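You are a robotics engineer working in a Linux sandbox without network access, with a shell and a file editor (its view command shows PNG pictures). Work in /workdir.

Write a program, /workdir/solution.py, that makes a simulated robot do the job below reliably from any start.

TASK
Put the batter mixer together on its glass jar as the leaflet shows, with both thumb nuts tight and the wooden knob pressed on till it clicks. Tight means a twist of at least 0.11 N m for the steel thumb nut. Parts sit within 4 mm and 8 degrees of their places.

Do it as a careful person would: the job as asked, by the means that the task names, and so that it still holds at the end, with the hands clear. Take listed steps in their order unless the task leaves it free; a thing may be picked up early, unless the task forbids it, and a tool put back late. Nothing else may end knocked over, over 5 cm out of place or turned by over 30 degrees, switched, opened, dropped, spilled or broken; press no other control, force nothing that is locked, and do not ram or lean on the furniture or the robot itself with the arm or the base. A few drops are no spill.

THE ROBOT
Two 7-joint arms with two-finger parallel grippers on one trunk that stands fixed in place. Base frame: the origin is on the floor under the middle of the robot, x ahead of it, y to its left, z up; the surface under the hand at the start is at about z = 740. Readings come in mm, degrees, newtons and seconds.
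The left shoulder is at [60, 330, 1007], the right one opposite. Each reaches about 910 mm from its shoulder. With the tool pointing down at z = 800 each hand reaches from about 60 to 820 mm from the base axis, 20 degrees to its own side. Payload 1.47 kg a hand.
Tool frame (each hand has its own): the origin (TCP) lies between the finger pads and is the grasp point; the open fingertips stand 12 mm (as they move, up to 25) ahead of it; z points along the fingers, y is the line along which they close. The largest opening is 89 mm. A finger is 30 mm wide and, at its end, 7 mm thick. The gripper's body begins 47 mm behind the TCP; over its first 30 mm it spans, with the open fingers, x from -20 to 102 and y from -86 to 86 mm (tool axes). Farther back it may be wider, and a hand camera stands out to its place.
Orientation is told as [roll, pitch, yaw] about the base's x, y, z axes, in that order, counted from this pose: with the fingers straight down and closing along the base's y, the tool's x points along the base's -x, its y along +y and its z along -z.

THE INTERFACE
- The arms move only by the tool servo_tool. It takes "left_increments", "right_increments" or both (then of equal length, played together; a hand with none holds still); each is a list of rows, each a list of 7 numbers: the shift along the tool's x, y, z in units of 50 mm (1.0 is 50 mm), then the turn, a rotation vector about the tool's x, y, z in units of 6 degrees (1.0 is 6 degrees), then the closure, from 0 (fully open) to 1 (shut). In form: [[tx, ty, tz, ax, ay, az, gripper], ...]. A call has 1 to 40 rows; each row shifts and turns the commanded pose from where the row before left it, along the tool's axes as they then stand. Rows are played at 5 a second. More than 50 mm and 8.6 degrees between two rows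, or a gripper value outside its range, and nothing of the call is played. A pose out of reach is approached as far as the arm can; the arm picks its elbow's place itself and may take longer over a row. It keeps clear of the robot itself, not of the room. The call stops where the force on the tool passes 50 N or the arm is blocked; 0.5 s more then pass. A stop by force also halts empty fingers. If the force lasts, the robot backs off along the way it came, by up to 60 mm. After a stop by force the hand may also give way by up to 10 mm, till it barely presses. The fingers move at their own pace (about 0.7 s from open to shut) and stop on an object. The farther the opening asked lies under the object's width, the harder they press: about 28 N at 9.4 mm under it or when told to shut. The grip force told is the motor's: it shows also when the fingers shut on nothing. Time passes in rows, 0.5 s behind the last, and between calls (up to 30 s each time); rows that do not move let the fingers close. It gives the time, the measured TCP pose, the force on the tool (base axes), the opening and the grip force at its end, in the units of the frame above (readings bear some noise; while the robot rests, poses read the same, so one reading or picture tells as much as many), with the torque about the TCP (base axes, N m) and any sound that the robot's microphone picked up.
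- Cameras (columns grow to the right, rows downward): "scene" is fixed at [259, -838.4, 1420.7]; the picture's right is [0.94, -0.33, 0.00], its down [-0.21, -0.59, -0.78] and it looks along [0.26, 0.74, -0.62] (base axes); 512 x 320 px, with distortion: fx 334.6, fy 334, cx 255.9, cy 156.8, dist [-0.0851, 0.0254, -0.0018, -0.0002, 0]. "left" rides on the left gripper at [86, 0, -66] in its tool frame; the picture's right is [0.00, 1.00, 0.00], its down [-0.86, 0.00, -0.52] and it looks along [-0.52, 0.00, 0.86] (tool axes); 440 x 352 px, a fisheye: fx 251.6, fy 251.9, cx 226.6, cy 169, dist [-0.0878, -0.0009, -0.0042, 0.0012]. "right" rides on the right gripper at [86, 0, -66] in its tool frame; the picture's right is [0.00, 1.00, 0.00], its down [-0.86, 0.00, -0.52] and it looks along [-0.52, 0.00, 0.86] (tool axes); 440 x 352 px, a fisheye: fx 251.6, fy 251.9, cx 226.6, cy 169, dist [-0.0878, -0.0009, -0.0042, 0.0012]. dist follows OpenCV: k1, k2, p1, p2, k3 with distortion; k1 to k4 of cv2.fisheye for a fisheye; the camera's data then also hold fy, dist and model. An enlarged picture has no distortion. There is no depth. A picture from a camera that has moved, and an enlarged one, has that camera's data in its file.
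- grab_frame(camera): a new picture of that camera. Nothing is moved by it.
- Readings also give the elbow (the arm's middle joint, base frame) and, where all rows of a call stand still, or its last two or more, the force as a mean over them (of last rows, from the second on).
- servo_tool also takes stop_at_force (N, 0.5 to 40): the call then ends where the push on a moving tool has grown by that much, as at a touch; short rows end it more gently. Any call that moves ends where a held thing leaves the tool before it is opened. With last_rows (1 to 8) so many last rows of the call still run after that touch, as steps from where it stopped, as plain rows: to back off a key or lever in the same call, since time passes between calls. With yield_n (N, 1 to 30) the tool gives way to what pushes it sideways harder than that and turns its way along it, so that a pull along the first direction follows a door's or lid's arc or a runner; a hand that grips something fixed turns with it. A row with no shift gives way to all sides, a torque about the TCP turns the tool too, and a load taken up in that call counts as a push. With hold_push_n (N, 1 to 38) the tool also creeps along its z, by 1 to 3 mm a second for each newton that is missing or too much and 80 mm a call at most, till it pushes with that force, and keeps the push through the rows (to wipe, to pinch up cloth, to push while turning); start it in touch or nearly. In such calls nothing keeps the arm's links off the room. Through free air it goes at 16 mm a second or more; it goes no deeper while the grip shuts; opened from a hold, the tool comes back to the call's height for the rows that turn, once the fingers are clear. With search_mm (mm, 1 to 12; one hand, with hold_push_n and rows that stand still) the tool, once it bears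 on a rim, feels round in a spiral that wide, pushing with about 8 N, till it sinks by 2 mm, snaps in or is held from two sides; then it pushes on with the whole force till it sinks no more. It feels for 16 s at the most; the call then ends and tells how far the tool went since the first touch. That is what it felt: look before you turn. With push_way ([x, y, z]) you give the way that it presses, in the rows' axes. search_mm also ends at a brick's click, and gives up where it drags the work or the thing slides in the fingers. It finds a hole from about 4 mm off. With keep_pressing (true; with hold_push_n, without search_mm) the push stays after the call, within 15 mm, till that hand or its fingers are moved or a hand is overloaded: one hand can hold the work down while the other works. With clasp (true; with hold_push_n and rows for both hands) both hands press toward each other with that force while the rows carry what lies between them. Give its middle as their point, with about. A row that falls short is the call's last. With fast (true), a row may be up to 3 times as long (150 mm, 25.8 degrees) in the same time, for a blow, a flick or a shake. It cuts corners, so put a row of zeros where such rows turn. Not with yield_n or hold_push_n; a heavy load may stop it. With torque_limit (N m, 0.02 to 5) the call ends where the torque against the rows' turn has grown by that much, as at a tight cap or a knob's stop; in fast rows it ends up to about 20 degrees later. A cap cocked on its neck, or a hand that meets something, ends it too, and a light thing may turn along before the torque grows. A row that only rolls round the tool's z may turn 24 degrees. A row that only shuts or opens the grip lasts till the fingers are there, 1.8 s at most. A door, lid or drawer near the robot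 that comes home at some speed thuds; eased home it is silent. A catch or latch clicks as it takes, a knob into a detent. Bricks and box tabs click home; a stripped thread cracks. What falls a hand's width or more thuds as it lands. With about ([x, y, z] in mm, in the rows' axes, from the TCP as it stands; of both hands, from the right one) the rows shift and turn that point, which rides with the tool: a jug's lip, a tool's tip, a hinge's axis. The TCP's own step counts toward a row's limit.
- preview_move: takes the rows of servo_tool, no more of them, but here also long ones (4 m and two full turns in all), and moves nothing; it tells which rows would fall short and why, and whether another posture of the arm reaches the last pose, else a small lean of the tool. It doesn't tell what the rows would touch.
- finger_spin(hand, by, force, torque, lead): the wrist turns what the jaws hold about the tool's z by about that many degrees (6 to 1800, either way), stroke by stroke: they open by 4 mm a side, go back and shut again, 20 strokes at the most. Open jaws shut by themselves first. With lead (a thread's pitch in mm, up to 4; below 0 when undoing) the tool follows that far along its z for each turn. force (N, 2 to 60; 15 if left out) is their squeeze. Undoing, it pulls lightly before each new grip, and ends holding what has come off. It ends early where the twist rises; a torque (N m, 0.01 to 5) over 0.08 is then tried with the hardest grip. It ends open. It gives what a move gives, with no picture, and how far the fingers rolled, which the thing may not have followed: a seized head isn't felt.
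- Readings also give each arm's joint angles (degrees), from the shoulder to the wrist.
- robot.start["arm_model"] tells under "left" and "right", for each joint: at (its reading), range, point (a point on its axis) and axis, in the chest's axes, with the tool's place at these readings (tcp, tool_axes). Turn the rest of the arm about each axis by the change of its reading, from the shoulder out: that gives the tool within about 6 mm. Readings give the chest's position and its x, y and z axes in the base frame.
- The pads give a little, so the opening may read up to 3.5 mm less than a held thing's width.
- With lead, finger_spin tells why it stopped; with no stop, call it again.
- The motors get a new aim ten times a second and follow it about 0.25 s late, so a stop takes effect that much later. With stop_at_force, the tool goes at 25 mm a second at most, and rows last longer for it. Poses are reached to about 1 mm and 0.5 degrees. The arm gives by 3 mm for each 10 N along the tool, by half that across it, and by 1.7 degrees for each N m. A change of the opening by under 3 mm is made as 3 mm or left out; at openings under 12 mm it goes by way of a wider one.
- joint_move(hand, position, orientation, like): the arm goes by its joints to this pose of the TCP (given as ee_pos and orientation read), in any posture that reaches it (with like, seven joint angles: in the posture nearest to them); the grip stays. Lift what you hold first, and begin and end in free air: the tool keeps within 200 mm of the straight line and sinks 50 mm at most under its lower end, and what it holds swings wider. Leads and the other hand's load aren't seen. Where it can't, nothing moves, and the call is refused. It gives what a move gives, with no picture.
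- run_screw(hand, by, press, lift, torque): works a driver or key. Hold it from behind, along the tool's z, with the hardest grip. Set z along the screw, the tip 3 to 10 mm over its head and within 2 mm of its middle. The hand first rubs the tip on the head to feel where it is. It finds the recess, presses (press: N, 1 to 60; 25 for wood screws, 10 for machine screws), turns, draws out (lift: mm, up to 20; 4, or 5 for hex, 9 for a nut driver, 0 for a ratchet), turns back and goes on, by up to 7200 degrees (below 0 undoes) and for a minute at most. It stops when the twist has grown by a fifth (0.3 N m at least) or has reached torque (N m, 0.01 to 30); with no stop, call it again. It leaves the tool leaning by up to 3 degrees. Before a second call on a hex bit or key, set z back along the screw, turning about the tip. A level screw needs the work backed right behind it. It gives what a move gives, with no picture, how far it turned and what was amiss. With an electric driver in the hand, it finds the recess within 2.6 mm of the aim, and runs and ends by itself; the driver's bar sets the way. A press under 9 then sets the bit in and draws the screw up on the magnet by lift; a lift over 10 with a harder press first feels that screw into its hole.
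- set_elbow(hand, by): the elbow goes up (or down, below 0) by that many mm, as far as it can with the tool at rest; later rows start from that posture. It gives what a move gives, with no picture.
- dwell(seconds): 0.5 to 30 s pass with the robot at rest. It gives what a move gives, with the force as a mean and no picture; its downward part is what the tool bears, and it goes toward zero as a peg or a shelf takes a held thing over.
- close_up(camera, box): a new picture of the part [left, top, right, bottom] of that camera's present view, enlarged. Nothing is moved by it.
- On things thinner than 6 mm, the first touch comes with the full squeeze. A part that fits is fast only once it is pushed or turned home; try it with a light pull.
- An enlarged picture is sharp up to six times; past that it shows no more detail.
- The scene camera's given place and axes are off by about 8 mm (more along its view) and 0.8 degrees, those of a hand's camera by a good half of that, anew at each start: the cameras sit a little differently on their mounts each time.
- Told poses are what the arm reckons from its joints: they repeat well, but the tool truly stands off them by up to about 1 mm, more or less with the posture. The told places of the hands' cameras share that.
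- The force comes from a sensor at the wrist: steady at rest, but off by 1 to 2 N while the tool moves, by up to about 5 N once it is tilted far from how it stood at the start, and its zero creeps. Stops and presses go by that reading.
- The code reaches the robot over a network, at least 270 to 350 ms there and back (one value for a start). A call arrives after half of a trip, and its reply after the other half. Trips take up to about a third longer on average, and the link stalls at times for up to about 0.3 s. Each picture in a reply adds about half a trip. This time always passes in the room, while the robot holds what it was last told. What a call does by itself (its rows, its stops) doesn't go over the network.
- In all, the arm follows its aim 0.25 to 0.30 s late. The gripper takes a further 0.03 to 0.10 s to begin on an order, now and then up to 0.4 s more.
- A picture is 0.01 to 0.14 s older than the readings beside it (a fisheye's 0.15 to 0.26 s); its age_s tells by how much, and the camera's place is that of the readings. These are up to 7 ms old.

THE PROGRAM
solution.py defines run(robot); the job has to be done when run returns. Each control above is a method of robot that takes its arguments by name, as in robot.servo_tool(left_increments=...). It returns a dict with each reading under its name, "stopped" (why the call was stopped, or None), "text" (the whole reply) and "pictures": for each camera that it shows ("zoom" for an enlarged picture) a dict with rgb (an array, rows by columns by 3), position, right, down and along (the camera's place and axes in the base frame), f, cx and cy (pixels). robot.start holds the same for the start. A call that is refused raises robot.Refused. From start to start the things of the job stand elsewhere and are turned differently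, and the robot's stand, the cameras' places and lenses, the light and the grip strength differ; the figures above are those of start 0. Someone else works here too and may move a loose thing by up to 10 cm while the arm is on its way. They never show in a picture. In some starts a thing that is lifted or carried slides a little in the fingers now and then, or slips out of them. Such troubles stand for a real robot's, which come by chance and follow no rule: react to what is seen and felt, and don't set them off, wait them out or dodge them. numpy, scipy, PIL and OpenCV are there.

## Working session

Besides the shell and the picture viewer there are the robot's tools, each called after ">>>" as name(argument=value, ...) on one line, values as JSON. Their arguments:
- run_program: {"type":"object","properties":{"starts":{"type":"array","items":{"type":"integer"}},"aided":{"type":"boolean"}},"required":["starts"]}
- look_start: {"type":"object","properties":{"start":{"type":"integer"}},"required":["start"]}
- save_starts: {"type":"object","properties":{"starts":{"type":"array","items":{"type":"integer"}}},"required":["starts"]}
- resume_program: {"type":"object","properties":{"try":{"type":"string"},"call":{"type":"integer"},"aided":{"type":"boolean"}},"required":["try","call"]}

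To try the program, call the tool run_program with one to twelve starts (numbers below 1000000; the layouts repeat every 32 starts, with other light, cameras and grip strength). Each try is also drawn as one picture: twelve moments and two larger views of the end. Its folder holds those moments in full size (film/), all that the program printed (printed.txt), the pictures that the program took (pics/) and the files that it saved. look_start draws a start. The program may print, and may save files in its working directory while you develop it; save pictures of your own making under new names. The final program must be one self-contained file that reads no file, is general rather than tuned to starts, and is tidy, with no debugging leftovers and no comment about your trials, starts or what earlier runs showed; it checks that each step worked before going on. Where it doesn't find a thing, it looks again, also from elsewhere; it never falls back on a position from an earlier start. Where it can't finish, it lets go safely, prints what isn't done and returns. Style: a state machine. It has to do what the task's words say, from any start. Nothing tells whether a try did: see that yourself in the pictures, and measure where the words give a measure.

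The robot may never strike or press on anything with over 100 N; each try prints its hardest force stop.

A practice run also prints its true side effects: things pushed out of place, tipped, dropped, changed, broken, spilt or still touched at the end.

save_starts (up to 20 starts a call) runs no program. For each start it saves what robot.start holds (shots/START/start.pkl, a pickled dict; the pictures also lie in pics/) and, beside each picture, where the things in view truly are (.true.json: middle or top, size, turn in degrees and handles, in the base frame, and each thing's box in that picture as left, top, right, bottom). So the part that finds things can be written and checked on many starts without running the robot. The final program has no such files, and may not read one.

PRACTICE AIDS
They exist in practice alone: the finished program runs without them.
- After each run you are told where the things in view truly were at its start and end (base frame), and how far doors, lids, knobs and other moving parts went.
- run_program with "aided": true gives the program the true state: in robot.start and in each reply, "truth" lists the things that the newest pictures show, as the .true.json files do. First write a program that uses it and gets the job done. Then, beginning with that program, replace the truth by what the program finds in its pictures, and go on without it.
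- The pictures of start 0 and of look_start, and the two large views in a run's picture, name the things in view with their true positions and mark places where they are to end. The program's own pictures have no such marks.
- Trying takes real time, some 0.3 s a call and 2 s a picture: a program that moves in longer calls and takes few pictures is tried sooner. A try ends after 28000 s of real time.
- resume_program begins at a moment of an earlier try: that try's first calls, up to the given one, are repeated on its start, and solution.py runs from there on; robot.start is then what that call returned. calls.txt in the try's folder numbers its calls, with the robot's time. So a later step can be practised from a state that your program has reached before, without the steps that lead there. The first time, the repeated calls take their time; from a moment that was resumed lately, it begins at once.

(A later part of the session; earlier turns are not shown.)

```bash
cd /workdir; ls; wc -l src/*.py; ls runs | tail -30
```

```text
build.sh
dev
pics
runs
shots
solution.py
src
start0
    13 src/00_head.py
    85 src/10_geometry.py
   106 src/20_shape.py
   156 src/25_parts.py
   319 src/30_vision.py
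   159 src/35_survey.py
    88 src/40_kin.py
    57 src/42_hand.py
   122 src/43_world.py
   356 src/45_arm.py
   165 src/60_grasp.py
   585 src/70_job.py
  2211 total
034_start23
034_start29
034_start31
034_start5
035_start14
035_start17
035_start18
035_start19
035_start31
035_start5
035_start8
035_start9
036_start9
037_start9
038_start14
038_start21
038_start22
038_start24
038_start25
038_start26
038_start27
038_start31
039_start0
039_start1
039_start2
039_start24
039_start28
039_start3
039_start30
039_start4
```

```bash
cd /workdir; cat src/70_job.py
```

```text
# ---------------------------------------------------------------- the job

class Step:
    """One step of the leaflet: a part goes on the point `at` of the part named `on`.

    height: where it ends over the jar's foot. rise: from how far above that it is lowered.
    near: how close to its end it has to sink. spins: the turns at which it fits.
    over: other parts that it passes over. socket: its point that goes on.
    travel: the last of the way, which it has to be screwed or pressed.
    """

    def __init__(self, label, kind, on, at, height, rise, near, spins, over=(), socket=(0, 0), travel=0):
        self.label, self.kind, self.on, self.at, self.height, self.rise = label, kind, on, at, height, rise
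        self.near, self.spins, self.over, self.socket, self.travel = near, spins, over, socket, travel


DECK = JAR_HEIGHT + PLATE_TOP
STEPS = [
    *[Step(f"beater {i + 1}", "beater", "jar", (*at, SOCKET_TOP), SOCKET_FLOOR, 114, 8, QUARTERS)
      for i, at in enumerate(SHAFTS)],
    Step("plate", "plate", "jar", (0, 0, JAR_HEIGHT), JAR_HEIGHT, 40, 4, (0,), ("beater 1", "beater 2")),
    *[Step(f"brass gear {i + 1}", "brass gear", f"beater {i + 1}", (0, 0, BEATER_LENGTH - 6), DECK, 28, 6, QUARTERS)
      for i in range(2)],
    Step("red gear", "red gear", "plate", (*AXLE, AXLE_TOP), DECK, 32, 6, QUARTERS),
    Step("bridge", "bridge", "plate", (*AXLE, STUD_TOP), JAR_HEIGHT + SPACER_TOP, 51, 6, (0, 180)),
    *[Step(f"thumb nut {i + 1}", "thumb nut", "plate", (*at, STUD_TOP), JAR_HEIGHT + SPACER_TOP + BRIDGE_THICK, 24, 10.5,
           range(0, 360, 30), travel=7) for i, at in enumerate(POSTS)],
    Step("crank", "crank", "red gear", (0, 0, RED_TOP - 3), DECK + HUB_TOP, 26, 6, QUARTERS, socket=(-CRANK_ARM, 0)),
    Step("knob", "knob", "crank", (CRANK_ARM, 0, CRANK_PIN_TOP), DECK + HUB_TOP + CRANK_THICK, 26, 10, range(0, 360, 15),
         travel=7),
]
TILES = {"left": (500, 250, 0), "right": (-500, -250)}
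SURVEY_SHIFTS = ((0, 0), (-70, 90), (20, -90))
SMALL_TURNS = attitudes([0], 1, (0, -4, 4, -8, 8))
FAIR_FIT, MOST_TROUBLES = 0.3, 10
TIGHT, TIGHT_UNHELD, STEADYING, HARDEST_PUSH = 0.2, 0.16, 10, 40


class Job:
    """The state machine. Each state is a method that returns the next one."""

    def __init__(self, robot):
        self.link, self.world, dice = Link(robot), World(), np.random.default_rng(0)
        self.arms = self.world.arms = [Arm(self.link, name, self.world, dice) for name in ("left", "right")]
        self.todo, self.troubles = list(STEPS), 0
        self.surveys, self.views, self.calibrated, self.refuted = 0, {}, set(), []
        self.part = self.arm = self.grasp = self.opening = self.onward = None
        self.fastened, self.doubts = None, 0

    def run(self):
        state = self.survey
        while state is not None:
            state = self.advance(state)

    def advance(self, state):
        try:
            return state()
        except Trouble as trouble:
            return self.recover(trouble)

    @property
    def step(self):
        return self.todo[0]

    def use(self, arm):
        """Get the other arm out of the way. If this one hems it in, this one goes first."""
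        other = self.other(arm)
        if norm(other.tool[:3, 3] - other.home[:3, 3]) > 10:
            try:
                other.go(other.home)
            except Blocked:
                arm.go(arm.home)
                other.go(other.home)
        return arm

    def other(self, arm):
        return self.arms[1 - self.arms.index(arm)]

    def nearest_arm(self, thing):
        return min(self.arms, key=lambda arm: norm((thing.core - arm.chain.shoulder)[:2]))

    # -- finding things

    def survey(self):
        """Photograph the whole table and take stock of what lies on it."""
        shift = SURVEY_SHIFTS[self.surveys % len(SURVEY_SHIFTS)]
        self.surveys += 1
        for arm in self.arms:
            self.use(arm)
            for row, y in enumerate(TILES[arm.name]):
                for x in (265, 515, 765)[::1 - 2 * (row % 2)]:
                    eye = np.array([np.clip(x + shift[0], 400, 600), np.clip(y + shift[1], -450, 450), 1160.0])
                    R = downward(0, 16 + np.degrees(np.arctan2(x - eye[0], 400)))
                    arm.go(pose(eye - R @ arm.mount[:3, 3], R), FULL_GAP)
                    self.views[x, y] = arm.look(np.array([x, y, self.world.table + 20]), 155)
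        self.take_stock()
        return self.calibrate if len(self.calibrated) < len(self.arms) else self.choose

    def likeliest(self, survey, kind, allowed, count):
        """(score, thing) for the best few spots for a kind of part. A spot that has proved empty before counts for less."""
        spots = list(itertools.islice(survey.spots(kind, allowed), count + 4))
        if kind.radius < 25:
            spots = [survey.examine(kind, spot) for spot in spots]
        spots = [(score * 0.6 ** sum(name == kind.name and norm(xy - at) < 15 for name, at in self.refuted), xy, R)
                 for score, xy, R in spots]
        best = []
        for score, xy, R in sorted(spots, key=first, reverse=True):
            if all(cdist([xy], other.cloud[:, :2]).min() > 8 for _, other in best):
                best.append((score, Thing(kind, self.world.resting(kind, xy, R), SURVEY_DOUBT)))
        return best[:count]

    def take_stock(self):
        world, xy, survey = self.world, map_xy(), Survey(self.views, self.world.table)
        allowed = (np.abs(xy[..., 0] - 520) < 280) & (np.abs(xy[..., 1]) < 450)
        if len(world.built) < 2:
            world.built["jar"] = self.likeliest(survey, kit()["jar"], allowed, 1)[0][1]
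        if world.board is None:
            world.board = survey.board(world.built["jar"].core)
            world.set_leaflet(survey.leaflet(world.board))
        allowed = (world.inside_board(xy) > -160) & ((xy - world.board[:2, 3]) @ world.board[:2, 0] > -230)
        if len(world.sheet):
            allowed &= ~footprint(np.vstack([world.sheet, world.sheet + [400, 0, 0]]), 8)
        allowed &= ~footprint(world.built["jar"].cloud, 4)
        wanted = collections.Counter([step.kind for step in self.todo if step.label not in world.built] + ["stand"] * 2)
        wanted.subtract(arm.held.kind.name for arm in self.arms if arm.held is not None)
        world.loose = [thing for thing in world.loose if thing.kind.name == "rails"]
        for name, kind in kit().items():
            for score, thing in self.likeliest(survey, kind, allowed, wanted[name]) if wanted[name] > 0 else ():
                if score > (0.5 if name == "stand" else 0.15):
                    world.loose.append(thing)
                    allowed &= ~footprint(thing.cloud, 6)

    def calibrate(self):
        """Find out how each arm's camera and joints are off their told places, from a flat part seen from all sides."""
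        for arm in self.arms:
            if arm.name in self.calibrated:
                continue
            flat = [thing for thing in self.world.loose if thing.kind.name in ("plate", "bridge")]
            if not flat:
                raise Lost("neither the plate nor the bridge was found")
            thing = min(flat, key=lambda thing: norm((thing.core - arm.chain.shoulder)[:2]))
            kind, sightings = thing.kind, []
            for _ in self.use(arm).tour(thing.core, kind.radius, 10, variety=1.0):
                view = arm.look(thing.core, kind.radius + 20)
                score, T = recognise_level(view, kind, thing.core)
                if score > 1.3 * kind.clear:
                    sightings.append((view, arm.chain.forward(arm.joints)[1:], T))
            if len(sightings) < 7:
                self.refute(thing)
            correction, zeros, T, stray = calibrate(kind, sightings)
            if stray > 1.2 or agreement([view for view, _, _ in sightings], kind.shape, T) < kind.clear:
                raise Lost(f"the {arm.name} camera's views of the {kind.name} do not agree")
            arm.correction, arm.zeros = correction, zeros
            arm.aim = arm.tool
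            self.calibrated.add(arm.name)
            self.measured(thing, T)
            for view in self.views.values():
                view.camera = view.told @ correction if view.name == arm.name else view.camera
        self.world.board = None
        self.take_stock()
        return self.choose

    def refute(self, thing):
        self.refuted.append((thing.kind.name, thing.core[:2]))
        raise Lost(f"the {thing.kind.name} is not where it seemed to be")

    def measured(self, thing, T):
        """Take note of a loose part's pose from a close look."""
        if thing.kind.name == "knob":
            T = pose(T[:3, 3], frame(T[:3, 2], Z if abs(T[2, 2]) < 0.99 else X))
        thing.T, thing.doubt = T, 0.0
        on_rails = thing.kind.name == "bridge" and T[2, 3] - self.world.support(T[:3, 3]) > 5
        if on_rails and all(other.kind.name != "rails" for other in self.world.loose):
            self.world.loose.append(Thing(kit()["rails"], T))

    def choose(self):
        """Decide what to work on. A part that might roll off the table is seen to before its turn."""
        if not self.todo:
            return self.finish
        for arm in self.arms:
            if arm.held is not None:
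                self.arm, self.part = arm, arm.held
                return self.onward
        if self.step.label in self.world.built:
            return self.check
        parts = [thing for thing in self.world.loose if self.troubles < 2 and self.world.may_roll_off(thing)]
        parts = parts or [thing for thing in self.world.loose if thing.kind.name == self.step.kind]
        if not parts:
            raise Lost(f"no {self.step.kind} was found")
        self.part = parts[0] if self.part not in parts else self.part
        return self.find

    def doubtful_beside(self, part):
        tree = cKDTree(part.cloud)
        return [thing for thing in self.world.loose if thing.doubt and tree.query(thing.cloud)[0].min() < 35]

    def find(self):
        """Measure the part, and the things close beside it, from two sides; if it does not show, from two others."""
        part, arm = self.part, self.use(self.nearest_arm(self.part))
        views = {thing: [] for thing in (part, *self.doubtful_beside(part))}
        for count, _ in enumerate(arm.tour(part.core, part.kind.radius, 4)):
            for thing in views:
                views[thing].append(arm.look(thing.core, thing.kind.radius + 18))
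            if count % 2:
                fits = {thing: identify(views[thing][-2:], thing.kind, thing.core) for thing in views}
                seen = [thing for thing in views if fits[thing][0] > thing.kind.clear]
                for thing in seen:
                    self.measured(thing, fits[thing][1])
                if part in seen:
                    return self.plan
        self.refute(part)

    def inspect(self, arm, labels):
        """Measure the mixer as far as it is built, and some of its parts closely. Gives how well each of them shows."""
        built = self.world.built
        base = built.get("plate", built["jar"])
        bridged = all(step.label != "bridge" for step in self.todo)
        kind, body = (kit()["bridged plate"], (base, built["bridge"])) if bridged else (base.kind, (base,))
        close, wide = {label: [] for label in labels if built[label] is not base}, []
        for _ in self.use(arm).tour(apply(built["jar"].T, [0, 0, DECK if "plate" in built else 70]), 80, 2):
            wide.append(arm.look(apply(base.T, [0, 0, 10 if "plate" in built else 60]), 88, body))
            for label in close:
                close[label].append(arm.look(*self.showing(built[label]), [built[label]]))
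        score, T = seek(wide, kind, Prior(base.T, (5, 5, 2, 0.5, 0.5, 5)), SMALL_TURNS)
        if score < 1.3 * kind.clear or base.doubt:
            score, T = max((score, T), recognise(wide, kind, base.core, (14, 14, 3)), key=first)
        if score < kind.clear:
            raise Lost(f"the {base.kind.name} is not where it was")
        move, scores = T @ inv(base.T), dict.fromkeys(labels, score)
        for thing in built.values():
            thing.T, thing.doubt = move @ thing.T, 0.0
        for label, views in close.items():
            scores[label], built[label].T = self.locate(views, label)
        return scores

    def locate(self, views, label):
        """(agreement, pose) of a part of the mixer that is about in its place."""
        part, step = self.world.built[label], next(step for step in STEPS if step.label == label)
        goal = min(self.goals(step), key=lambda goal: turn_between(goal, part.T))
        T = pose(goal[:3, 3] + step.travel / 2 * Z, turn(Z, bearing(part.T[:3, 0])))
        if part.kind.name == "beater" and "plate" not in self.world.built:
            leans = [turn(heading(side), lean) for lean in (1.2, 2.4) for side in range(0, 360, 45)]
            return track(views, part.kind, Prior(T, (0.7, 0.7, 1, 3, 3, 10)), 1.5, leans)
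        if part.kind.name == "beater":
            return seek(views, part.kind, Prior(T, (1, 1, 1, 0.3, 0.3, 10)), SMALL_TURNS, (3, 3, 1))
        depth = 4 + step.travel / 2
        return seek(views, part.kind, Prior(T, (1.5, 1.5, depth, 2, 2, 10)), SMALL_TURNS, (3, 3, depth))

    def showing(self, thing):
        """Middle and radius of what shows of a part of the mixer."""
        if thing.kind.name == "beater" and "plate" in self.world.built:
            return apply(thing.T, [0, 0, BEATER_LENGTH - 8]), 20
        return thing.core, thing.kind.radius + 8

    # -- planning

    def goals(self, step):
        """The poses at which the step's part may end."""
        anchor = self.world.built[step.on].T
        place = [*apply(anchor, step.at)[:2], self.world.built["jar"].T[2, 3] + step.height]
        goals = [pose(place, turn(Z, bearing(anchor[:3, 0]) + spin)) @ pose([*-np.array(step.socket), 0])
                 for spin in step.spins]
        if step.kind == "crank":
            return [min(goals, key=lambda goal: goal[:3, 0] @ self.world.built["plate"].T[:3, 1])]
        return goals

    def fitting(self, arm, obstacles, grip, width):
        """(cost, pose) of the tool for fitting the part with this grip."""
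        options = [(0, goal @ inv(grip)) for goal in self.goals(self.step)]
        return best_landing(arm, obstacles, options, width, self.step.rise)

    def parking(self, arm, obstacles, spots, grip, width):
        """(cost, pose) of the tool for laying the part down with this grip."""
        return best_landing(arm, obstacles, rest_options(self.world, spots, self.part.kind, grip, width), width, 30)

    def shaft_grasp(self, arm):
        """(cost, grasp) with which an arm can stand a beater in its socket."""
        obstacles = Obstacles(self.world, None, self.part)
        grasps = [grasp for grasp in shaft_hold().usable(self.goals(self.step)[0], self.world, True) if grasp.T[1, 1] > 0.9]
        return min(((grasp.cost + self.fitting(arm, obstacles, inv(grasp.T), grasp.width)[0], grasp)
< truncated lines 281-310 >
...p, spread):
        """From just before the part: look once more, slide the open jaws over it and shut them."""
        part = self.part
        view = arm.look(part.core, part.kind.radius + 10, [part])
        score, T = seek([view], part.kind, Prior(part.T, spread, pose(part.core)), [np.eye(3)], 2 * np.array(spread[:3]))
        if score < 0.8 * part.kind.clear:
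            raise Lost(f"the {part.kind.name} has been moved")
        part.T = T
        offset = arm.settle(T @ grasp.T @ pose([0, 0, 10 - APPROACH]))
        if arm.line(offset @ T @ grasp.T, step=3, stop_at_force=6) and norm((inv(arm.tool) @ T @ grasp.T)[:3, 3]) > 2:
            self.world.bumps.append(apply(arm.tool, fingertips(arm.gap)))
            arm.line(arm.tool @ pose([0, 0, -APPROACH]), step=10)
            raise Trouble(f"the fingers met something beside the {part.kind.name}")
        arm.jaws(0)
        if not -5 < arm.gap - grasp.width < 3:
            arm.jaws(max(grasp.width, arm.gap) + 2 * SPARE)
            arm.line(arm.tool @ pose([0, 0, -APPROACH]), step=10)
            raise Trouble(f"the jaws did not get hold of the {part.kind.name}")
        slip = (inv(arm.tool) @ T @ grasp.T)[:3, 3] * [1, 0, 1]
        arm.held, arm.grip, arm.width = part, pose(slip) @ inv(grasp.T), grasp.width
        self.world.bumps.clear()

    def check_grip(self, arm):
        """Measure how the part sits in the jaws. One that cannot be made out there is to be laid down."""
        kind, expected = arm.held.kind, arm.tool @ arm.grip
        view = arm.look(apply(expected, kind.core), kind.radius + 14, [arm.held])
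        score, T = track_held(view, kind, expected, arm.tool @ pose([0, 0, tip_length(arm.gap) - 6]))
        if score < FAIR_FIT:
            self.onward = self.park
            raise Trouble(f"the {kind.name} does not sit in the jaws as it should")
        arm.grip = inv(arm.tool) @ T

    def pick(self):
        arm, grasp, part = self.use(self.arm), self.grasp, self.part
        arm.go(part.T @ grasp.T @ pose([0, 0, -APPROACH]), self.opening)
        self.take(arm, grasp, (2, 2, 0.5, 1, 1, 2))
        self.world.loose.remove(part)
        arm.line(shifted(arm.aim, APPROACH * Z), step=8)
        self.check_grip(arm)
        return self.onward

    def meeting(self, giver, taker):
        """Pose of the beater, and the taker's grasp on it, at which it can pass from hand to hand."""
        obstacles, options, found = Obstacles(self.world, None), [], []
        side = bearing(taker.chain.shoulder - giver.chain.shoulder)
        grasps = passes(giver.grip, giver.gap, self.shaft_grasp(taker)[1])
        places = [(cost / 3 + (z - 900) / 60, [*spot, z]) for cost, spot in self.world.free_spots(60, 3)
                  for z in (900, 960, 1040)]
        for (cost, place), swing, tilt, (cramp, grasp) in itertools.product(places, (0, -30, 30), (35, 50), grasps):
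            axis = turn(Z, side + swing) @ turn(Y, tilt) @ Z
            R = frame(axis, -Z) @ frame(Z, giver.grip[2, :3]).T
            options.append((cost + abs(swing) / 40 + cramp, pose(place - R @ [0, 0, 80], R), grasp))
        for cost, T, grasp in sorted(options, key=first):
            hands = ((giver, T @ inv(giver.grip)), (taker, T @ grasp.T))
            if len(found) < 20 and all(arm.room(obstacles, S) > 25 for arm, S in hands):
                cost += sum(arm.effort(obstacles, S @ pose([0, 0, -back])) for arm, S in hands for back in (0, 60)) / 2
                if cost < np.inf and giver.elbow_room(hands[0][1], *hands[1]) > 20:
                    found.append((cost + giver.dice.random(), T, grasp))
        if not found:
            self.onward = self.park
            raise Trouble("the hands find no place to meet")
        return min(found, key=first)[1:]

    def hand_over(self):
        """Pass the beater to the other hand, which takes it by the end of its shaft."""
        giver, taker, part = self.arm, self.other(self.arm), self.part
        T, grasp = self.meeting(giver, taker)
        self.use(giver).go(T @ inv(giver.grip))
        self.check_grip(giver)
        part.T = giver.tool @ giver.grip
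        taker.go(part.T @ grasp.T @ pose([0, 0, -APPROACH]), 24)
        self.take(taker, grasp, (1.5, 1.5, 1.5, 1, 1, 1))
        giver.held, self.arm, self.onward = None, taker, self.fit
        giver.jaws(giver.gap + 22)
        giver.line(giver.aim @ pose([0, 0, -70]), step=10)
        self.check_grip(self.use(taker))
        return self.fit

    def release(self, arm):
        part, arm.held = arm.held, None
        part.T = arm.tool @ arm.grip
        arm.jaws(max(arm.gap + 2 * RELEASE_SPARE, 15))
        arm.line(arm.aim @ pose([0, 0, -APPROACH]), step=6)

    def park(self):
        self.lay_down(self.use(self.arm))
        return self.choose

    def lay_down(self, arm):
        """Lay the held part on the board, where it can be taken again."""
        self.part = part = arm.held
        spots = self.world.free_spots(part.kind.radius, 3)
        _, T = self.parking(arm, Obstacles(self.world, arm), spots, arm.grip, arm.width)
        if T is None:
            raise Trouble(f"there is no room to lay the {part.kind.name} down")
        arm.go(shifted(T, 40 * Z))
        arm.lower(T)
        self.release(arm)
        part.doubt = SURVEY_DOUBT
        self.world.loose.insert(0, part)

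    def way_in(self, goal):
        """The poses through which the part is lowered to a goal, from the hover on."""
        step, seat = self.step, shifted(goal, -1.2 * Z)
        if step.kind != "plate":
            return [shifted(goal, step.rise * Z), seat]
        tips = np.array([apply(self.world.built[label].T, [0, 0, BEATER_LENGTH - 3]) for label in step.over])
        R = turn(Z, bearing(tips[1] - tips[0]))
        threaded = pose([*(tips.mean(0) - R @ [*np.mean(SHAFTS, axis=0), 0])[:2], goal[2, 3]], R)
        return [shifted(threaded, step.rise * Z), shifted(threaded, 17 * Z), shifted(goal, 14 * Z), seat]

    def fit(self):
        """Put the part in its place."""
        arm, step = self.arm, self.step
        if min(self.inspect(arm, (step.on, *step.over)).values()) < FAIR_FIT and self.troubles < 3:
            raise Trouble(f"the place of the {step.kind} does not show well")
        _, T = self.fitting(arm, Obstacles(self.world, None), arm.grip, arm.width)
        if T is None:
            self.onward = self.park
            return self.park
        hover, *way = self.way_in(T @ arm.grip)
        arm.go(hover @ inv(arm.grip))
        self.check_grip(arm)
        hover, *way = [T @ inv(arm.grip) for T in (hover, *way)]
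        offset, self.link.sounds = arm.settle(shifted(hover, -4 * Z)), ""
        if not all(arm.sink(offset @ T, step.near) for T in way):
            arm.line(shifted(arm.aim, (hover[2, 3] - arm.aim[2, 3]) * Z), step=6)
            raise Trouble(f"the {step.kind} does not go on")
        self.world.built[step.label], self.fastened, self.doubts = self.part, None, 0
        self.release(arm)
        return self.check

    def from_above(self, point, gap, leans=(0,)):
        """(cost, arm, pose) of each arm that can bring its fingertips down on a point of the mixer, the best first."""
        obstacles, best = Obstacles(self.world, None, self.part), []
        for arm in self.arms:
            options = []
            for side, lean in itertools.product(range(0, 360, 45), leans):
                R = downward(side, lean)
                T = pose(point - R[:, 2] * tip_length(gap), R)
                options.append((arm.effort(obstacles, T) + lean / 4 + arm.dice.random() / 2, arm, T))
            best.append(min(options, key=first))
        if min(best, key=first)[0] == np.inf:
            raise Trouble(f"no hand reaches the {self.step.kind} from above")
        return sorted((option for option in best if option[0] < np.inf), key=first)

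    def steadying(self, arm, turning):
        """(cost, pose) at which shut fingers lie on the far stud, clear of the other hand turning at a pose."""
        obstacles, options = Obstacles(self.world, None), []
        stud = apply(self.world.built["plate"].T, [-self.step.at[0], self.step.at[1], STUD_TOP + 1])
        swept = np.vstack([apply(turning @ pose(R=turn(Z, spin)), hand(NUT_WIDTH + 16).points) for spin in range(0, 360, 15)])
        for swing, roll in itertools.product(range(-60, 61, 15), (-90, 0, 90)):
            R = downward(bearing(turning[:3, 3] - stud) + swing, 84)
            T = pose(stud + R @ [PAD_HALF, 0, 10 - tip_length(0)], R @ turn(Z, roll))
            apart = hand(0).distance(apply(inv(T), swept)).min()
            if apart > 15 and obstacles.from_hand(shifted(T, 8 * Z), 0) > 4:
                cost = sum(arm.effort(obstacles, T @ pose([0, 0, -back])) for back in (0, 70)) / 2
                if cost < np.inf and arm.elbow_room(T, self.other(arm), turning) > 25:
                    options.append((cost + max(0, 30 - apart) / 5 + arm.dice.random(), T))
        return min(options, key=first, default=(np.inf, None))

    def tighten(self):
        """Screw the nut down with one hand, while the other, if it gets there, keeps the mixer from turning."""
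        gap, plans = NUT_WIDTH + 2 * SPARE, []
        for cost, arm, T in self.from_above(apply(self.part.T, [0, 0, NUT_COLLAR]), gap):
            effort, rest = self.steadying(self.other(arm), T)
            plans += [(cost + effort + 5 * self.troubles, arm, T, rest), (cost + 15, arm, T, None)]
        _, self.arm, T, rest = min(plans, key=first)
        helper = self.use(self.arm if rest is None else self.other(self.arm))
        with contextlib.nullcontext() if rest is None else helper.leaning(rest, STEADYING):
            self.arm.go(shifted(T, APPROACH * Z), gap)
            try:
                self.screw_down(self.arm, self.part, gap, TIGHT_UNHELD if rest is None else TIGHT)
            finally:
                self.arm.line(shifted(self.arm.aim, (T[2, 3] + APPROACH - self.arm.aim[2, 3]) * Z), step=6)
        return self.check

    def screw_down(self, arm, nut, gap, torque):
        """Turn the nut till it is down on the bridge and takes the twist, centring the jaws on it between runs."""
        seat, self.fastened = self.goals(self.step)[0][2, 3], False
        for _ in range(10):
            T = pose(nut.T[:3, 3] + (NUT_COLLAR + tip_length(gap)) * Z, downward(bearing(arm.tool[:3, 0])))
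            if arm.tool[2, 3] > T[2, 3] + 10 and arm.lower(arm.settle(shifted(T, 16 * Z)) @ T) > 5:
                raise Trouble("the open jaws do not go over the thumb nut")
            arm.settle(T)
            tight = arm.spin(780, torque)
            expected = Prior(shifted(nut.T, max(seat - nut.T[2, 3], -2 * THREAD_PITCH) * Z), (1, 1, 2, 2, 2, 20))
            view = arm.look(nut.core, nut.kind.radius + 10, [nut])
            score, nut.T = seek([view], nut.kind, expected, attitudes([0], 1, nut.kind.spins))
            if score < nut.kind.clear:
                raise Trouble("the thumb nut does not show between the fingers")
            if tight and nut.T[2, 3] > seat + 2:
                arm.spin(-180, 2 * torque)
                raise Trouble("the thumb nut sticks before it is down")
            if tight:
                self.fastened = True
                return
        raise Trouble("the thumb nut does not come tight")

    def clicked(self):
        return "snap" in self.link.sounds or "click" in self.link.sounds

    def press(self):
        """Push the knob onto its pin with the shut fingers, till it clicks."""
        _, self.arm, T = self.from_above(apply(self.part.T, [0, 0, KNOB_HEIGHT]), 0, (0, 10, 20))[0]
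        arm = self.use(self.arm)
        arm.go(shifted(T, 25 * Z), 0)
        offset = arm.settle(shifted(T, 8 * Z))
        arm.bear_down(offset @ T, HARDEST_PUSH, self.clicked)
        self.part.T = shifted(self.part.T, min(0, arm.tool[2, 3] - T[2, 3]) * Z)
        arm.line(shifted(offset @ T, APPROACH * Z), step=4)
        self.fastened = self.clicked()
        if not self.fastened:
            raise Trouble("the knob has not clicked")
        return self.check

    def misfit(self, step):
        """How far a part of the mixer is from its place: sideways, upwards and in degrees."""
        part = self.world.built[step.label]
        goal = min(self.goals(step), key=lambda goal: turn_between(goal, part.T))
        off = part.core - apply(goal, part.kind.core)
        return norm(off[:2]), off[2], angle(part.T[:3, 2], Z) if step.travel else turn_between(goal, part.T)

    def check(self):
        """See that the part sits in its place. If it twice does not, it counts as loose and is fitted anew."""
        step, self.part = self.step, self.world.built[self.step.label]
        score = self.inspect(self.arm, (step.label,))[step.label]
        aside, above, askew = self.misfit(step)
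        if score < FAIR_FIT or aside > 3.5 or above > 2.5 + step.travel or askew > 7:
            self.doubts += 1
            if self.doubts > 1 and self.fastened is None:
                self.part.doubt = SURVEY_DOUBT
                self.world.loose.insert(0, self.world.built.pop(step.label))
            raise Trouble(f"the {step.kind} does not sit right")
        if step.travel and (above > 3 or not self.fastened):
            return self.press if step.kind == "knob" else self.tighten
        print(f"{step.label}: in place")
        self.todo.pop(0)
        self.troubles = 0
        return self.choose

    # -- endings

    def recover(self, trouble):
        print(f"{self.step.label if self.todo else 'end'}: {trouble}")
        self.troubles += 1
        if self.troubles > MOST_TROUBLES:
            return self.finish
        return self.survey if isinstance(trouble, Lost) or len(self.calibrated) < 2 else self.choose

    def set_down(self, arm):
        """Lower the held part, as it hangs, onto the freest spot of the board, and let go."""
        kind, spot = arm.held.kind, self.world.free_spots(arm.held.kind.radius, 1)[0][1]
        T = self.world.resting(kind, spot, (arm.tool @ arm.grip)[:3, :3]) @ inv(arm.grip)
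        arm.go(shifted(T, 60 * Z))
        arm.lower(T)
        self.release(arm)

    def finish(self):
        """Lay down what is still held, take the hands away and tell how the job stands."""
        for _, arm in itertools.product(range(2), sorted(self.arms, key=lambda arm: arm.held is not None)):
            for let_go in (self.lay_down, self.set_down):
                with contextlib.suppress(Trouble):
                    if arm.held is not None:
                        let_go(arm)
            with contextlib.suppress(Trouble):
                if arm.held is None:
                    arm.go(arm.home)
        for arm in self.arms:
            if arm.held is not None:
                print(f"The {arm.name} hand keeps the {arm.held.kind.name}: it finds no safe place for it.")
        print("Not done: " + ", ".join(step.label for step in self.todo) if self.todo else "The mixer is put together.")


def run(robot):
    Job(robot).run()
```

```bash
cd /workdir; sed -n 278,312p src/70_job.py; cat src/45_arm.py
```

```text
        obstacles = Obstacles(self.world, None, self.part)
        grasps = [grasp for grasp in shaft_hold().usable(self.goals(self.step)[0], self.world, True) if grasp.T[1, 1] > 0.9]
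        return min(((grasp.cost + self.fitting(arm, obstacles, inv(grasp.T), grasp.width)[0], grasp)
                    for grasp in grasps), key=first)

    def plan(self):
        """Choose the arm and the grasp. A part that cannot go straight to its place is first laid down elsewhere.

        If there is no grasp at all, the things beside it that the close look did not bear out are forgotten.
        """
        part, world, plan = self.part, self.world, None
        obstacles = Obstacles(world, None, part)
        if part.kind.name == "beater":
            shafts = {arm: self.shaft_grasp(self.other(arm)) for arm in self.arms}
            plan, self.onward = plan_pick(world, self.arms, part, lambda arm, grasp: shafts[arm][0] + min(
                map(first, passes(inv(grasp.T), grasp.width, shafts[arm][1])), default=np.inf), True), self.hand_over
        elif part.kind.name == self.step.kind:
            plan, self.onward = plan_pick(world, self.arms, part, lambda arm, grasp: self.fitting(
                arm, obstacles, inv(grasp.T), grasp.width)[0], True), self.fit
        if plan is None:
            spots = world.free_spots(part.kind.radius, 3)
            plan, self.onward = plan_pick(world, self.arms, part, lambda arm, grasp: self.parking(
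                arm, obstacles, spots, inv(grasp.T), grasp.width)[0], False), self.park
        if plan is None:
            self.part, world.bumps = None, []
            world.loose = [thing for thing in world.loose if thing not in (part, *self.doubtful_beside(part))] + [part]
            raise Trouble(f"no grasp reaches the {part.kind.name}")
        _, self.arm, self.grasp, self.opening = plan
        return self.pick

    # -- handling

    def take(self, arm, grasp, spread):
        """From just before the part: look once more, slide the open jaws over it and shut them."""
        part = self.part
# ---------------------------------------------------------------- one arm

TOOL_AT_REST = np.diag([-1.0, 1.0, -1.0])
JOINT_MARGIN, LEAST_SLACK, SHARED_ROOM, TOUCH = 8, 8, 40, 5


class Refusal(Trouble):
    """The robot would not take a call."""


class Link:
    """The robot and its latest readings."""

    def __init__(self, robot):
        self.robot, self.reply, self.picture, self.sounds = robot, dict(robot.start), None, ""

    def call(self, control, **arguments):
        try:
            reply = getattr(self.robot, control)(**arguments)
        except self.robot.Refused as refusal:
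            raise Refusal(f"{control} was refused: {refusal}") from refusal
        self.reply.update(reply)
        self.picture = reply["pictures"].get("zoom")
        self.sounds += f" {reply['heard']}" if "heard" in reply else ""
        return reply["stopped"]


class Arm:
    """Moves one hand clear of the things in the world, and looks with its camera."""

    def __init__(self, link, name, world, dice):
        start = link.reply
        self.link, self.name, self.world, self.dice = link, name, world, dice
        self.chain = Chain(start["arm_model"][name], pose(start["chest position"], np.array(start["chest axes"]).T))
        self.lens, self.correction, self.zeros = start["pictures"][name], np.eye(4), np.zeros(7)
        self.mount = inv(self.tool) @ camera_pose(self.lens)
        self.home = pose([400, 1.7 * self.chain.shoulder[1], 1100], downward(0))
        self.aim, self.closure = self.tool, 0.0
        self.held, self.grip, self.width = None, None, 0.0
        self.postures, self.shunned, self.stuck = {}, [], False

    def read(self, key):
        return np.array(self.link.reply[f"{self.name}_{key}"], float)

    @property
    def joints(self):
        return self.read("joint angles")

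    @property
    def tool(self):
        """Where the tool is: its told pose, corrected for the zeros of the joints."""
        R = Rotation.from_euler("xyz", self.read("orientation"), degrees=True).as_matrix()
        return bend(self.chain.forward(self.joints)[1:], self.zeros) @ pose(self.read("ee_pos"), R @ TOOL_AT_REST)

    @property
    def gap(self):
        return float(self.read("finger_gap"))

    def load(self, T):
        """Points of the held part, with the tool at T."""
        return np.zeros((0, 3)) if self.held is None else apply(T @ self.grip, self.held.kind.cloud[::3])

    # -- what can be reached

    def posture(self, T):
        """The easiest posture that reaches T, or None."""
        if self.chain.slack(T) < LEAST_SLACK:
            return None
        key = (*np.round(T[:3, 3] / 8), *np.round(T[:3, :3].ravel() * 12))
        if key not in self.postures:
            found = [q for q in self.chain.postures(T) if self.within_limits(q, JOINT_MARGIN + 6)]
            self.postures[key] = min(found, key=lambda q: self.chain.strain(q)[0], default=None)
        return self.postures[key]

    def within_limits(self, q, margin):
        return (q > self.chain.low + margin).all() and (q < self.chain.high - margin).all()

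    def forearm_room(self, obstacles, q):
        forearm = self.chain.links(q)[1]
        things = min(obstacles.from_points(forearm[:, :3]), self.world.headroom(forearm[:, :3]).min()) - 60
        return min(things, clearance(forearm, obstacles.robot) + SHARED_ROOM)

    def effort(self, obstacles, T):
        """How hard T is for the arm; infinite if it is out of reach."""
        q, room = self.posture(T), clearance(apply(T, hand(40).points), obstacles.robot)
        if q is None or room < 0 or self.forearm_room(obstacles, q) < 10:
            return np.inf
        failures = sum(norm(S[:3, 3] - T[:3, 3]) < 120 and turn_between(S, T) < 12 for S in self.shunned)
        return self.chain.strain(q)[0] + max(0, 45 - self.chain.slack(T)) / 15 + max(0, 25 - room) / 3 + 10 * failures

    def elbow_room(self, T, other, S):
        """Least distance between this arm at T and the other at S, hand against hand aside."""
        mine, theirs = np.vstack(self.chain.links(self.posture(T))), np.vstack(other.chain.links(other.posture(S)))
        return min(clearance(mine, theirs) + SHARED_ROOM,
                   clearance(apply(T, hand(40).points), theirs), clearance(apply(S, hand(40).points), mine))

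    def room(self, obstacles, T):
        """Least distance of the hand at T, and of what it holds, from anything."""
        load, gap = self.load(T), self.gap
        return min(obstacles.from_hand(T, gap), obstacles.under_hand(T, gap),
                   obstacles.from_points(load), self.world.headroom(load).min(initial=30),
                   clearance(apply(T, hand(gap).points), obstacles.robot))

    def follow(self, obstacles, q, way, margin):
        """Posture in which straight moves through some poses end, or None if they are not free."""
        for A, B in zip(way, way[1:]):
            need = min(margin, self.room(obstacles, way[0]), self.room(obstacles, way[-1])) - 1
            for T in between(A, B, int(max(norm(B[:3, 3] - A[:3, 3]) / 15, turn_between(A, B) / 6)) + 1):
                q = self.chain.descend(T, q, relax=False)
                if q is None or not self.within_limits(q, JOINT_MARGIN):
                    return None
                if self.room(obstacles, T) < need or self.forearm_room(obstacles, q) < 0:
                    return None
        return q

    def can_swing(self, obstacles, q, end, margin):
        """Whether the way by the joints between two postures is free."""
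        postures = np.linspace(q, end, 30)
        rooms = [min(self.room(obstacles, self.chain.forward(q)[0]), self.forearm_room(obstacles, q) + 20) for q in postures]
        return min(rooms) >= min(margin + 8, rooms[0], rooms[-1]) - 1

    def detour(self, obstacles, q, end):
        """A posture drawn by lot by way of which the joints get freely from q to the end; None if it will not do."""
        via = q + (end - q) * self.dice.random(7) + self.dice.normal(0, 10, 7)
        start, place, finish = (self.chain.forward(posture)[0][:3, 3] for posture in (q, via, end))
        near = norm(place - (start + finish) / 2) < 300 and place[2] > min(start[2], finish[2])
        if near and self.within_limits(via, JOINT_MARGIN + 6):
            if self.can_swing(obstacles, q, via, 12) and self.can_swing(obstacles, via, end, 12):
                return via
        return None

    def raised(self, T, extra):
        """T, lifted till the hand and its load are well over everything that stands on the table."""
        lowest = np.vstack([apply(T, hand(self.gap).points), self.load(T)])[:, 2].min()
        T = shifted(T, Z * max(0, self.world.top() + 55 + extra - lowest))
        for _ in range(6):
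            if self.chain.slack(T) < 3 * LEAST_SLACK:
                T = shifted(T, 15 * unit((self.chain.shoulder - T[:3, 3]) * [1, 1, 0]))
        return T

    def ways_up(self, T):
        """Ways from T to a pose over everything: straight up, or first back along the fingers."""
        backed = [T @ pose([0, 0, -back]) for back in (0, 60, 25)]
        return [[T, S, self.raised(S, extra)] for extra in (0, 90) for S in backed]

    def route(self, T, by_joints):
        """The legs of a free way to T, each a pose and, if it is gone by the joints, a posture.

        An arm that has just found no way also tries detours.
        """
        obstacles, here, q, best = Obstacles(self.world, self), self.tool, self.joints, self.posture(T)
        if best is None:
            raise Blocked(f"the {self.name} arm does not reach there")

        def straight(start, way):
            end = None if by_joints else self.follow(obstacles, start, way, margin)
            return end is not None and self.chain.strain(end)[0] < self.chain.strain(best)[0] + 0.5

        for margin in (12, 6, 2):
            if straight(q, [here, T]):
                return [(T, None)]
            exits = [(way[1:], self.follow(obstacles, q, way, margin)) for way in self.ways_up(here)] + [([here], q)]
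            entries = [(way[::-1], self.chain.descend(way[-1], best)) for way in self.ways_up(T)] + [([T], best)]
            exits = [(way, end) for way, end in exits if end is not None]
            entries = [(way, start) for way, start in entries
                       if start is not None and self.follow(obstacles, start, way, margin) is not None]
            for (out, q_up), (down, q_over) in itertools.product(exits, entries):
                crossing = self.follow(obstacles, q_up, [out[-1], down[0]], margin)
                if crossing is not None and straight(crossing, down):
                    return [(S, None) for S in out + down]
                if self.can_swing(obstacles, q_up, q_over, margin):
                    return [(S, None) for S in out] + [(down[0], q_over)] + [(S, None) for S in down[1:]]
        pairs = itertools.product(exits, [(down, q_over) for down, q_over in entries if len(down) > 1])
        for (out, q_up), (down, q_over) in itertools.islice(itertools.cycle(pairs), 400 if self.stuck else 0):
            via = self.detour(obstacles, q_up, q_over)
            if via is not None:
                swings = [(self.chain.forward(via)[0], via), (down[0], q_over)]
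                return [(S, None) for S in out] + swings + [(S, None) for S in down[1:]]
        raise Blocked(f"no free way for the {self.name} arm")

    # -- moves

    def call(self, control, **arguments):
        """Work a control of this arm, and see that it has not lost what it holds."""
        stopped = self.link.call(control, **arguments)
        if self.held is not None and self.gap < 1.5:
            name, self.held, self.aim = self.held.kind.name, None, self.tool
            raise Lost(f"the {name} slipped out of the fingers")
        return stopped

    def go(self, T, gap=None):
        """Take the hand to T through free air; empty jaws are first set to a gap."""
        if self.held is None and gap is not None and abs(self.gap - gap) > 3:
            self.jaws(gap)
        try:
            if not any(all(self.leg(S, q) for S, q in self.route(T, by_joints)) for by_joints in (False, True)):
                raise Blocked(f"the {self.name} hand did not get where it was sent")
        except Blocked:
            self.shunned.append(T)
            self.stuck = True
            raise
        self.stuck = False

    def leg(self, T, q):
        """Go to T, straight or into a posture. Gives whether the hand got there."""
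        if q is None and norm(T[:3, 3] - self.aim[:3, 3]) < 1 and turn_between(T, self.aim) < 0.4:
            return True
        stopped = self.line(T) if q is None else self.swing(T, q)
        self.aim = self.tool
        if stopped:
            raise Lost(f"the {self.name} hand met something on its way")
        return norm(self.aim[:3, 3] - T[:3, 3]) < 10 and turn_between(self.aim, T) < 4

    def joint_move(self, T, q):
        angles = Rotation.from_matrix(T[:3, :3] @ TOOL_AT_REST).as_euler("xyz", degrees=True)
        stopped = self.call("joint_move", hand=self.name, position=T[:3, 3].tolist(), orientation=angles.tolist(),
                            like=q.tolist())
        self.aim = self.tool
        return stopped

    def swing(self, T, q):
        """Go to T by the joints. If the robot will not, go the same way in short stages."""
        with contextlib.suppress(Refusal):
            return self.joint_move(T, q)
        stages = np.linspace(self.joints, q, 7)[1:]
        for S, stage in zip([self.chain.forward(stage)[0] for stage in stages[:-1]] + [T], stages):
            try:
                stopped = self.joint_move(S, stage)
            except Refusal:
                stopped = self.line(S)
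            if stopped or norm(self.tool[:3, 3] - S[:3, 3]) > 30:
                break
        return stopped

    def line(self, *targets, step=25.0, rest=1, **options):
        """Move the commanded pose straight to each target in turn. Gives the reason if the move was stopped."""
        poses = [self.aim]
        for T in targets:
            count = max(norm(T[:3, 3] - poses[-1][:3, 3]) / step, turn_between(poses[-1], T) / min(7, 1 + step / 2))
            poses += between(poses[-1], T, min(int(count) + 1, 41 - rest - len(poses)))
        moves = [inv(A) @ B for A, B in zip(poses, poses[1:])] + [np.eye(4)] * rest
        rows = [[*(move[:3, 3] / 50), *(rotvec(move[:3, :3]) / 6), self.closure] for move in moves]
        stopped = self.call("servo_tool", **{f"{self.name}_increments": np.round(rows, 7).tolist()}, **options)
        self.aim = self.tool if stopped else poses[-1]
        return stopped

    def settle(self, T):
        """Bring the hand, which is near T, right onto it. Gives the offset of the commanded pose."""
        for _ in range(3):
            if norm(T[:3, 3] - self.tool[:3, 3]) > 0.25 or turn_between(T, self.tool) > 0.15:
                self.line(T @ inv(self.tool) @ self.aim, step=4, rest=2)
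        return self.aim @ inv(self.tool)

    def lower(self, T):
        """Lower the hand gently to T, or till it touches something. Gives how far over T it is then."""
        if self.aim[2, 3] - T[2, 3] < 50 or not self.line(shifted(T, 25 * Z), step=4, rest=0, stop_at_force=TOUCH):
            self.line(T, step=1.5, stop_at_force=TOUCH)
        return self.tool[2, 3] - T[2, 3]

    def sink(self, T, near):
        """Lower the hand to within `near` of T; wherever it lands on a rim, try again close by."""
        if self.lower(T) < near:
            return True
        for shift in np.vstack([ring(0.8, 0, n=6), ring(1.6, 0, n=8, phase=20)]):
            lift = self.tool[2, 3] - T[2, 3] + 2.5
            self.line(shifted(self.aim, 2.5 * Z), shifted(T, shift + lift * Z), step=1.5)
            if self.lower(shifted(T, shift)) < near:
                return True
        return False

    def bear_down(self, T, force, enough=lambda: False):
        """Lower the hand onto what is at T and press on it, up to that force. Gives the force reached."""
        free, pressed = self.read("force")[2], 0.0
        self.lower(T)
        while pressed < force and self.aim[2, 3] > T[2, 3] - 1.2 * force - 5 and not enough():
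            if self.line(shifted(self.aim, -min(3, 0.6 + (force - pressed) / 5) * Z), step=1, rest=2):
                break
            pressed = self.read("force")[2] - free
        return pressed

    @contextlib.contextmanager
    def leaning(self, T, force):
        """Keep the shut fingers pressed down on what is at T; they come and go along their own length."""
        hover = shifted(T, 15 * Z)
        self.go(hover @ pose([0, 0, -70]), 0)
        try:
            self.line(hover, step=6, stop_at_force=2 * TOUCH)
            if self.bear_down(self.settle(shifted(T, 8 * Z)) @ T, force) < force or abs(self.tool[2, 3] - T[2, 3]) > 7:
                raise Trouble(f"the {self.name} fingers did not come to rest on the mixer")
            yield
        finally:
            self.line(hover, hover @ pose([0, 0, -70]), step=6)

    def jaws(self, gap):
        self.closure = float(np.clip(1 - gap / FULL_GAP, 0, 1))
        self.link.call("servo_tool", **{f"{self.name}_increments": [[0.0] * 6 + [self.closure]]})

    def spin(self, degrees, torque):
        """Screw what is between the jaws on or off. Gives whether the twist reached that torque."""
        stopped = self.call("finger_spin", hand=self.name, by=degrees, lead=float(np.copysign(THREAD_PITCH, degrees)),
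                            torque=torque)
        self.aim, self.closure = self.tool, 1 - self.gap / FULL_GAP
        return "torque asked for" in (stopped or "")

    # -- looking

    def look(self, point, radius, unscreened=()):
        """Enlarged picture of the ball round a point. Things that are not to count as in the way may be named."""
        local = apply(inv(self.tool @ self.mount @ self.correction), point)
        flat = local[:2] / local[2]
        half = radius / local[2] * np.sqrt(1 + flat ** 2)
        rim = lens_project(self.lens, np.array([[*(flat + half * s), 1] for s in ((-1, 0), (0, -1), (1, 0), (0, 1))]))
        size = np.array(self.lens["rgb"].shape[1::-1])
        low, high = np.clip(rim.min(0), 0, size - 20), np.clip(rim.max(0), 20, size)
        self.link.call("close_up", camera=self.name, box=[*low.tolist(), *high.tolist()])
        screens = [(thing.kind.shape, thing.T) for thing in self.world.built.values() if thing not in unscreened]
        for arm in self.world.arms:
            screens += finger_screens(arm.tool, arm.gap)
            if arm.held not in (None, *unscreened):
                screens.append((arm.held.kind.shape, arm.tool @ arm.grip))
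        return View(self.link.picture, self.name, self.tool @ self.mount, self.correction, screens)

    def tour(self, point, radius, count, variety=0.0):
        """Go to so many places from which a thing shows from different sides, and yield at each."""
        if self.held is None and self.gap < FULL_GAP - 3:
            self.jaws(FULL_GAP)
        obstacles, earlier = Obstacles(self.world, self), []
        sight = turn(Y, 0 if self.held is None else 22) @ self.mount[:3, 2]
        for i in range(count):
            distance = 150 + 1.3 * radius + 90 * variety * (i % 2)
            options = []
            for side, tilt in itertools.product(range(0, 360, 30), (-32, -20, 0, 20, 32)):
                R = downward(side, angle(sight, Z) + tilt)
                way, T = R @ sight, pose(point - R @ (distance * sight + self.mount[:3, 3]), R)
                back = next((d for d in range(0, 161, 20) if self.room(obstacles, shifted(T, -d * way)) > 20), None)
                if back is None:
                    continue
                T = shifted(T, -back * way)
                clear = obstacles.from_points(point - np.outer(np.arange(radius + 30, distance, 10), way))
                cost = back / 50 + max(0, 25 - clear) / 6 + turn_between(self.aim, T) / 90 + abs(abs(tilt) - 20) / 40
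                cost += max(0, 45 - min([angle(way, w) for w, _ in earlier], default=45)) / 6
                cost += variety * max(0, 70 - min([turn_between(T, S) for _, S in earlier], default=70)) / 10
                options.append((cost + 0.6 * self.dice.random(), way, T))
            options.sort(key=first)
            reachable = ((cost + self.effort(obstacles, T), way, T) for cost, way, T in options)
            best = itertools.islice((option for option in reachable if option[0] < np.inf), 5)
            for _, way, T in sorted(best, key=first):
                with contextlib.suppress(Blocked):
                    self.go(T)
                    break
            else:
                raise Trouble(f"the {self.name} camera gets no view")
            earlier.append((way, T))
            yield
```

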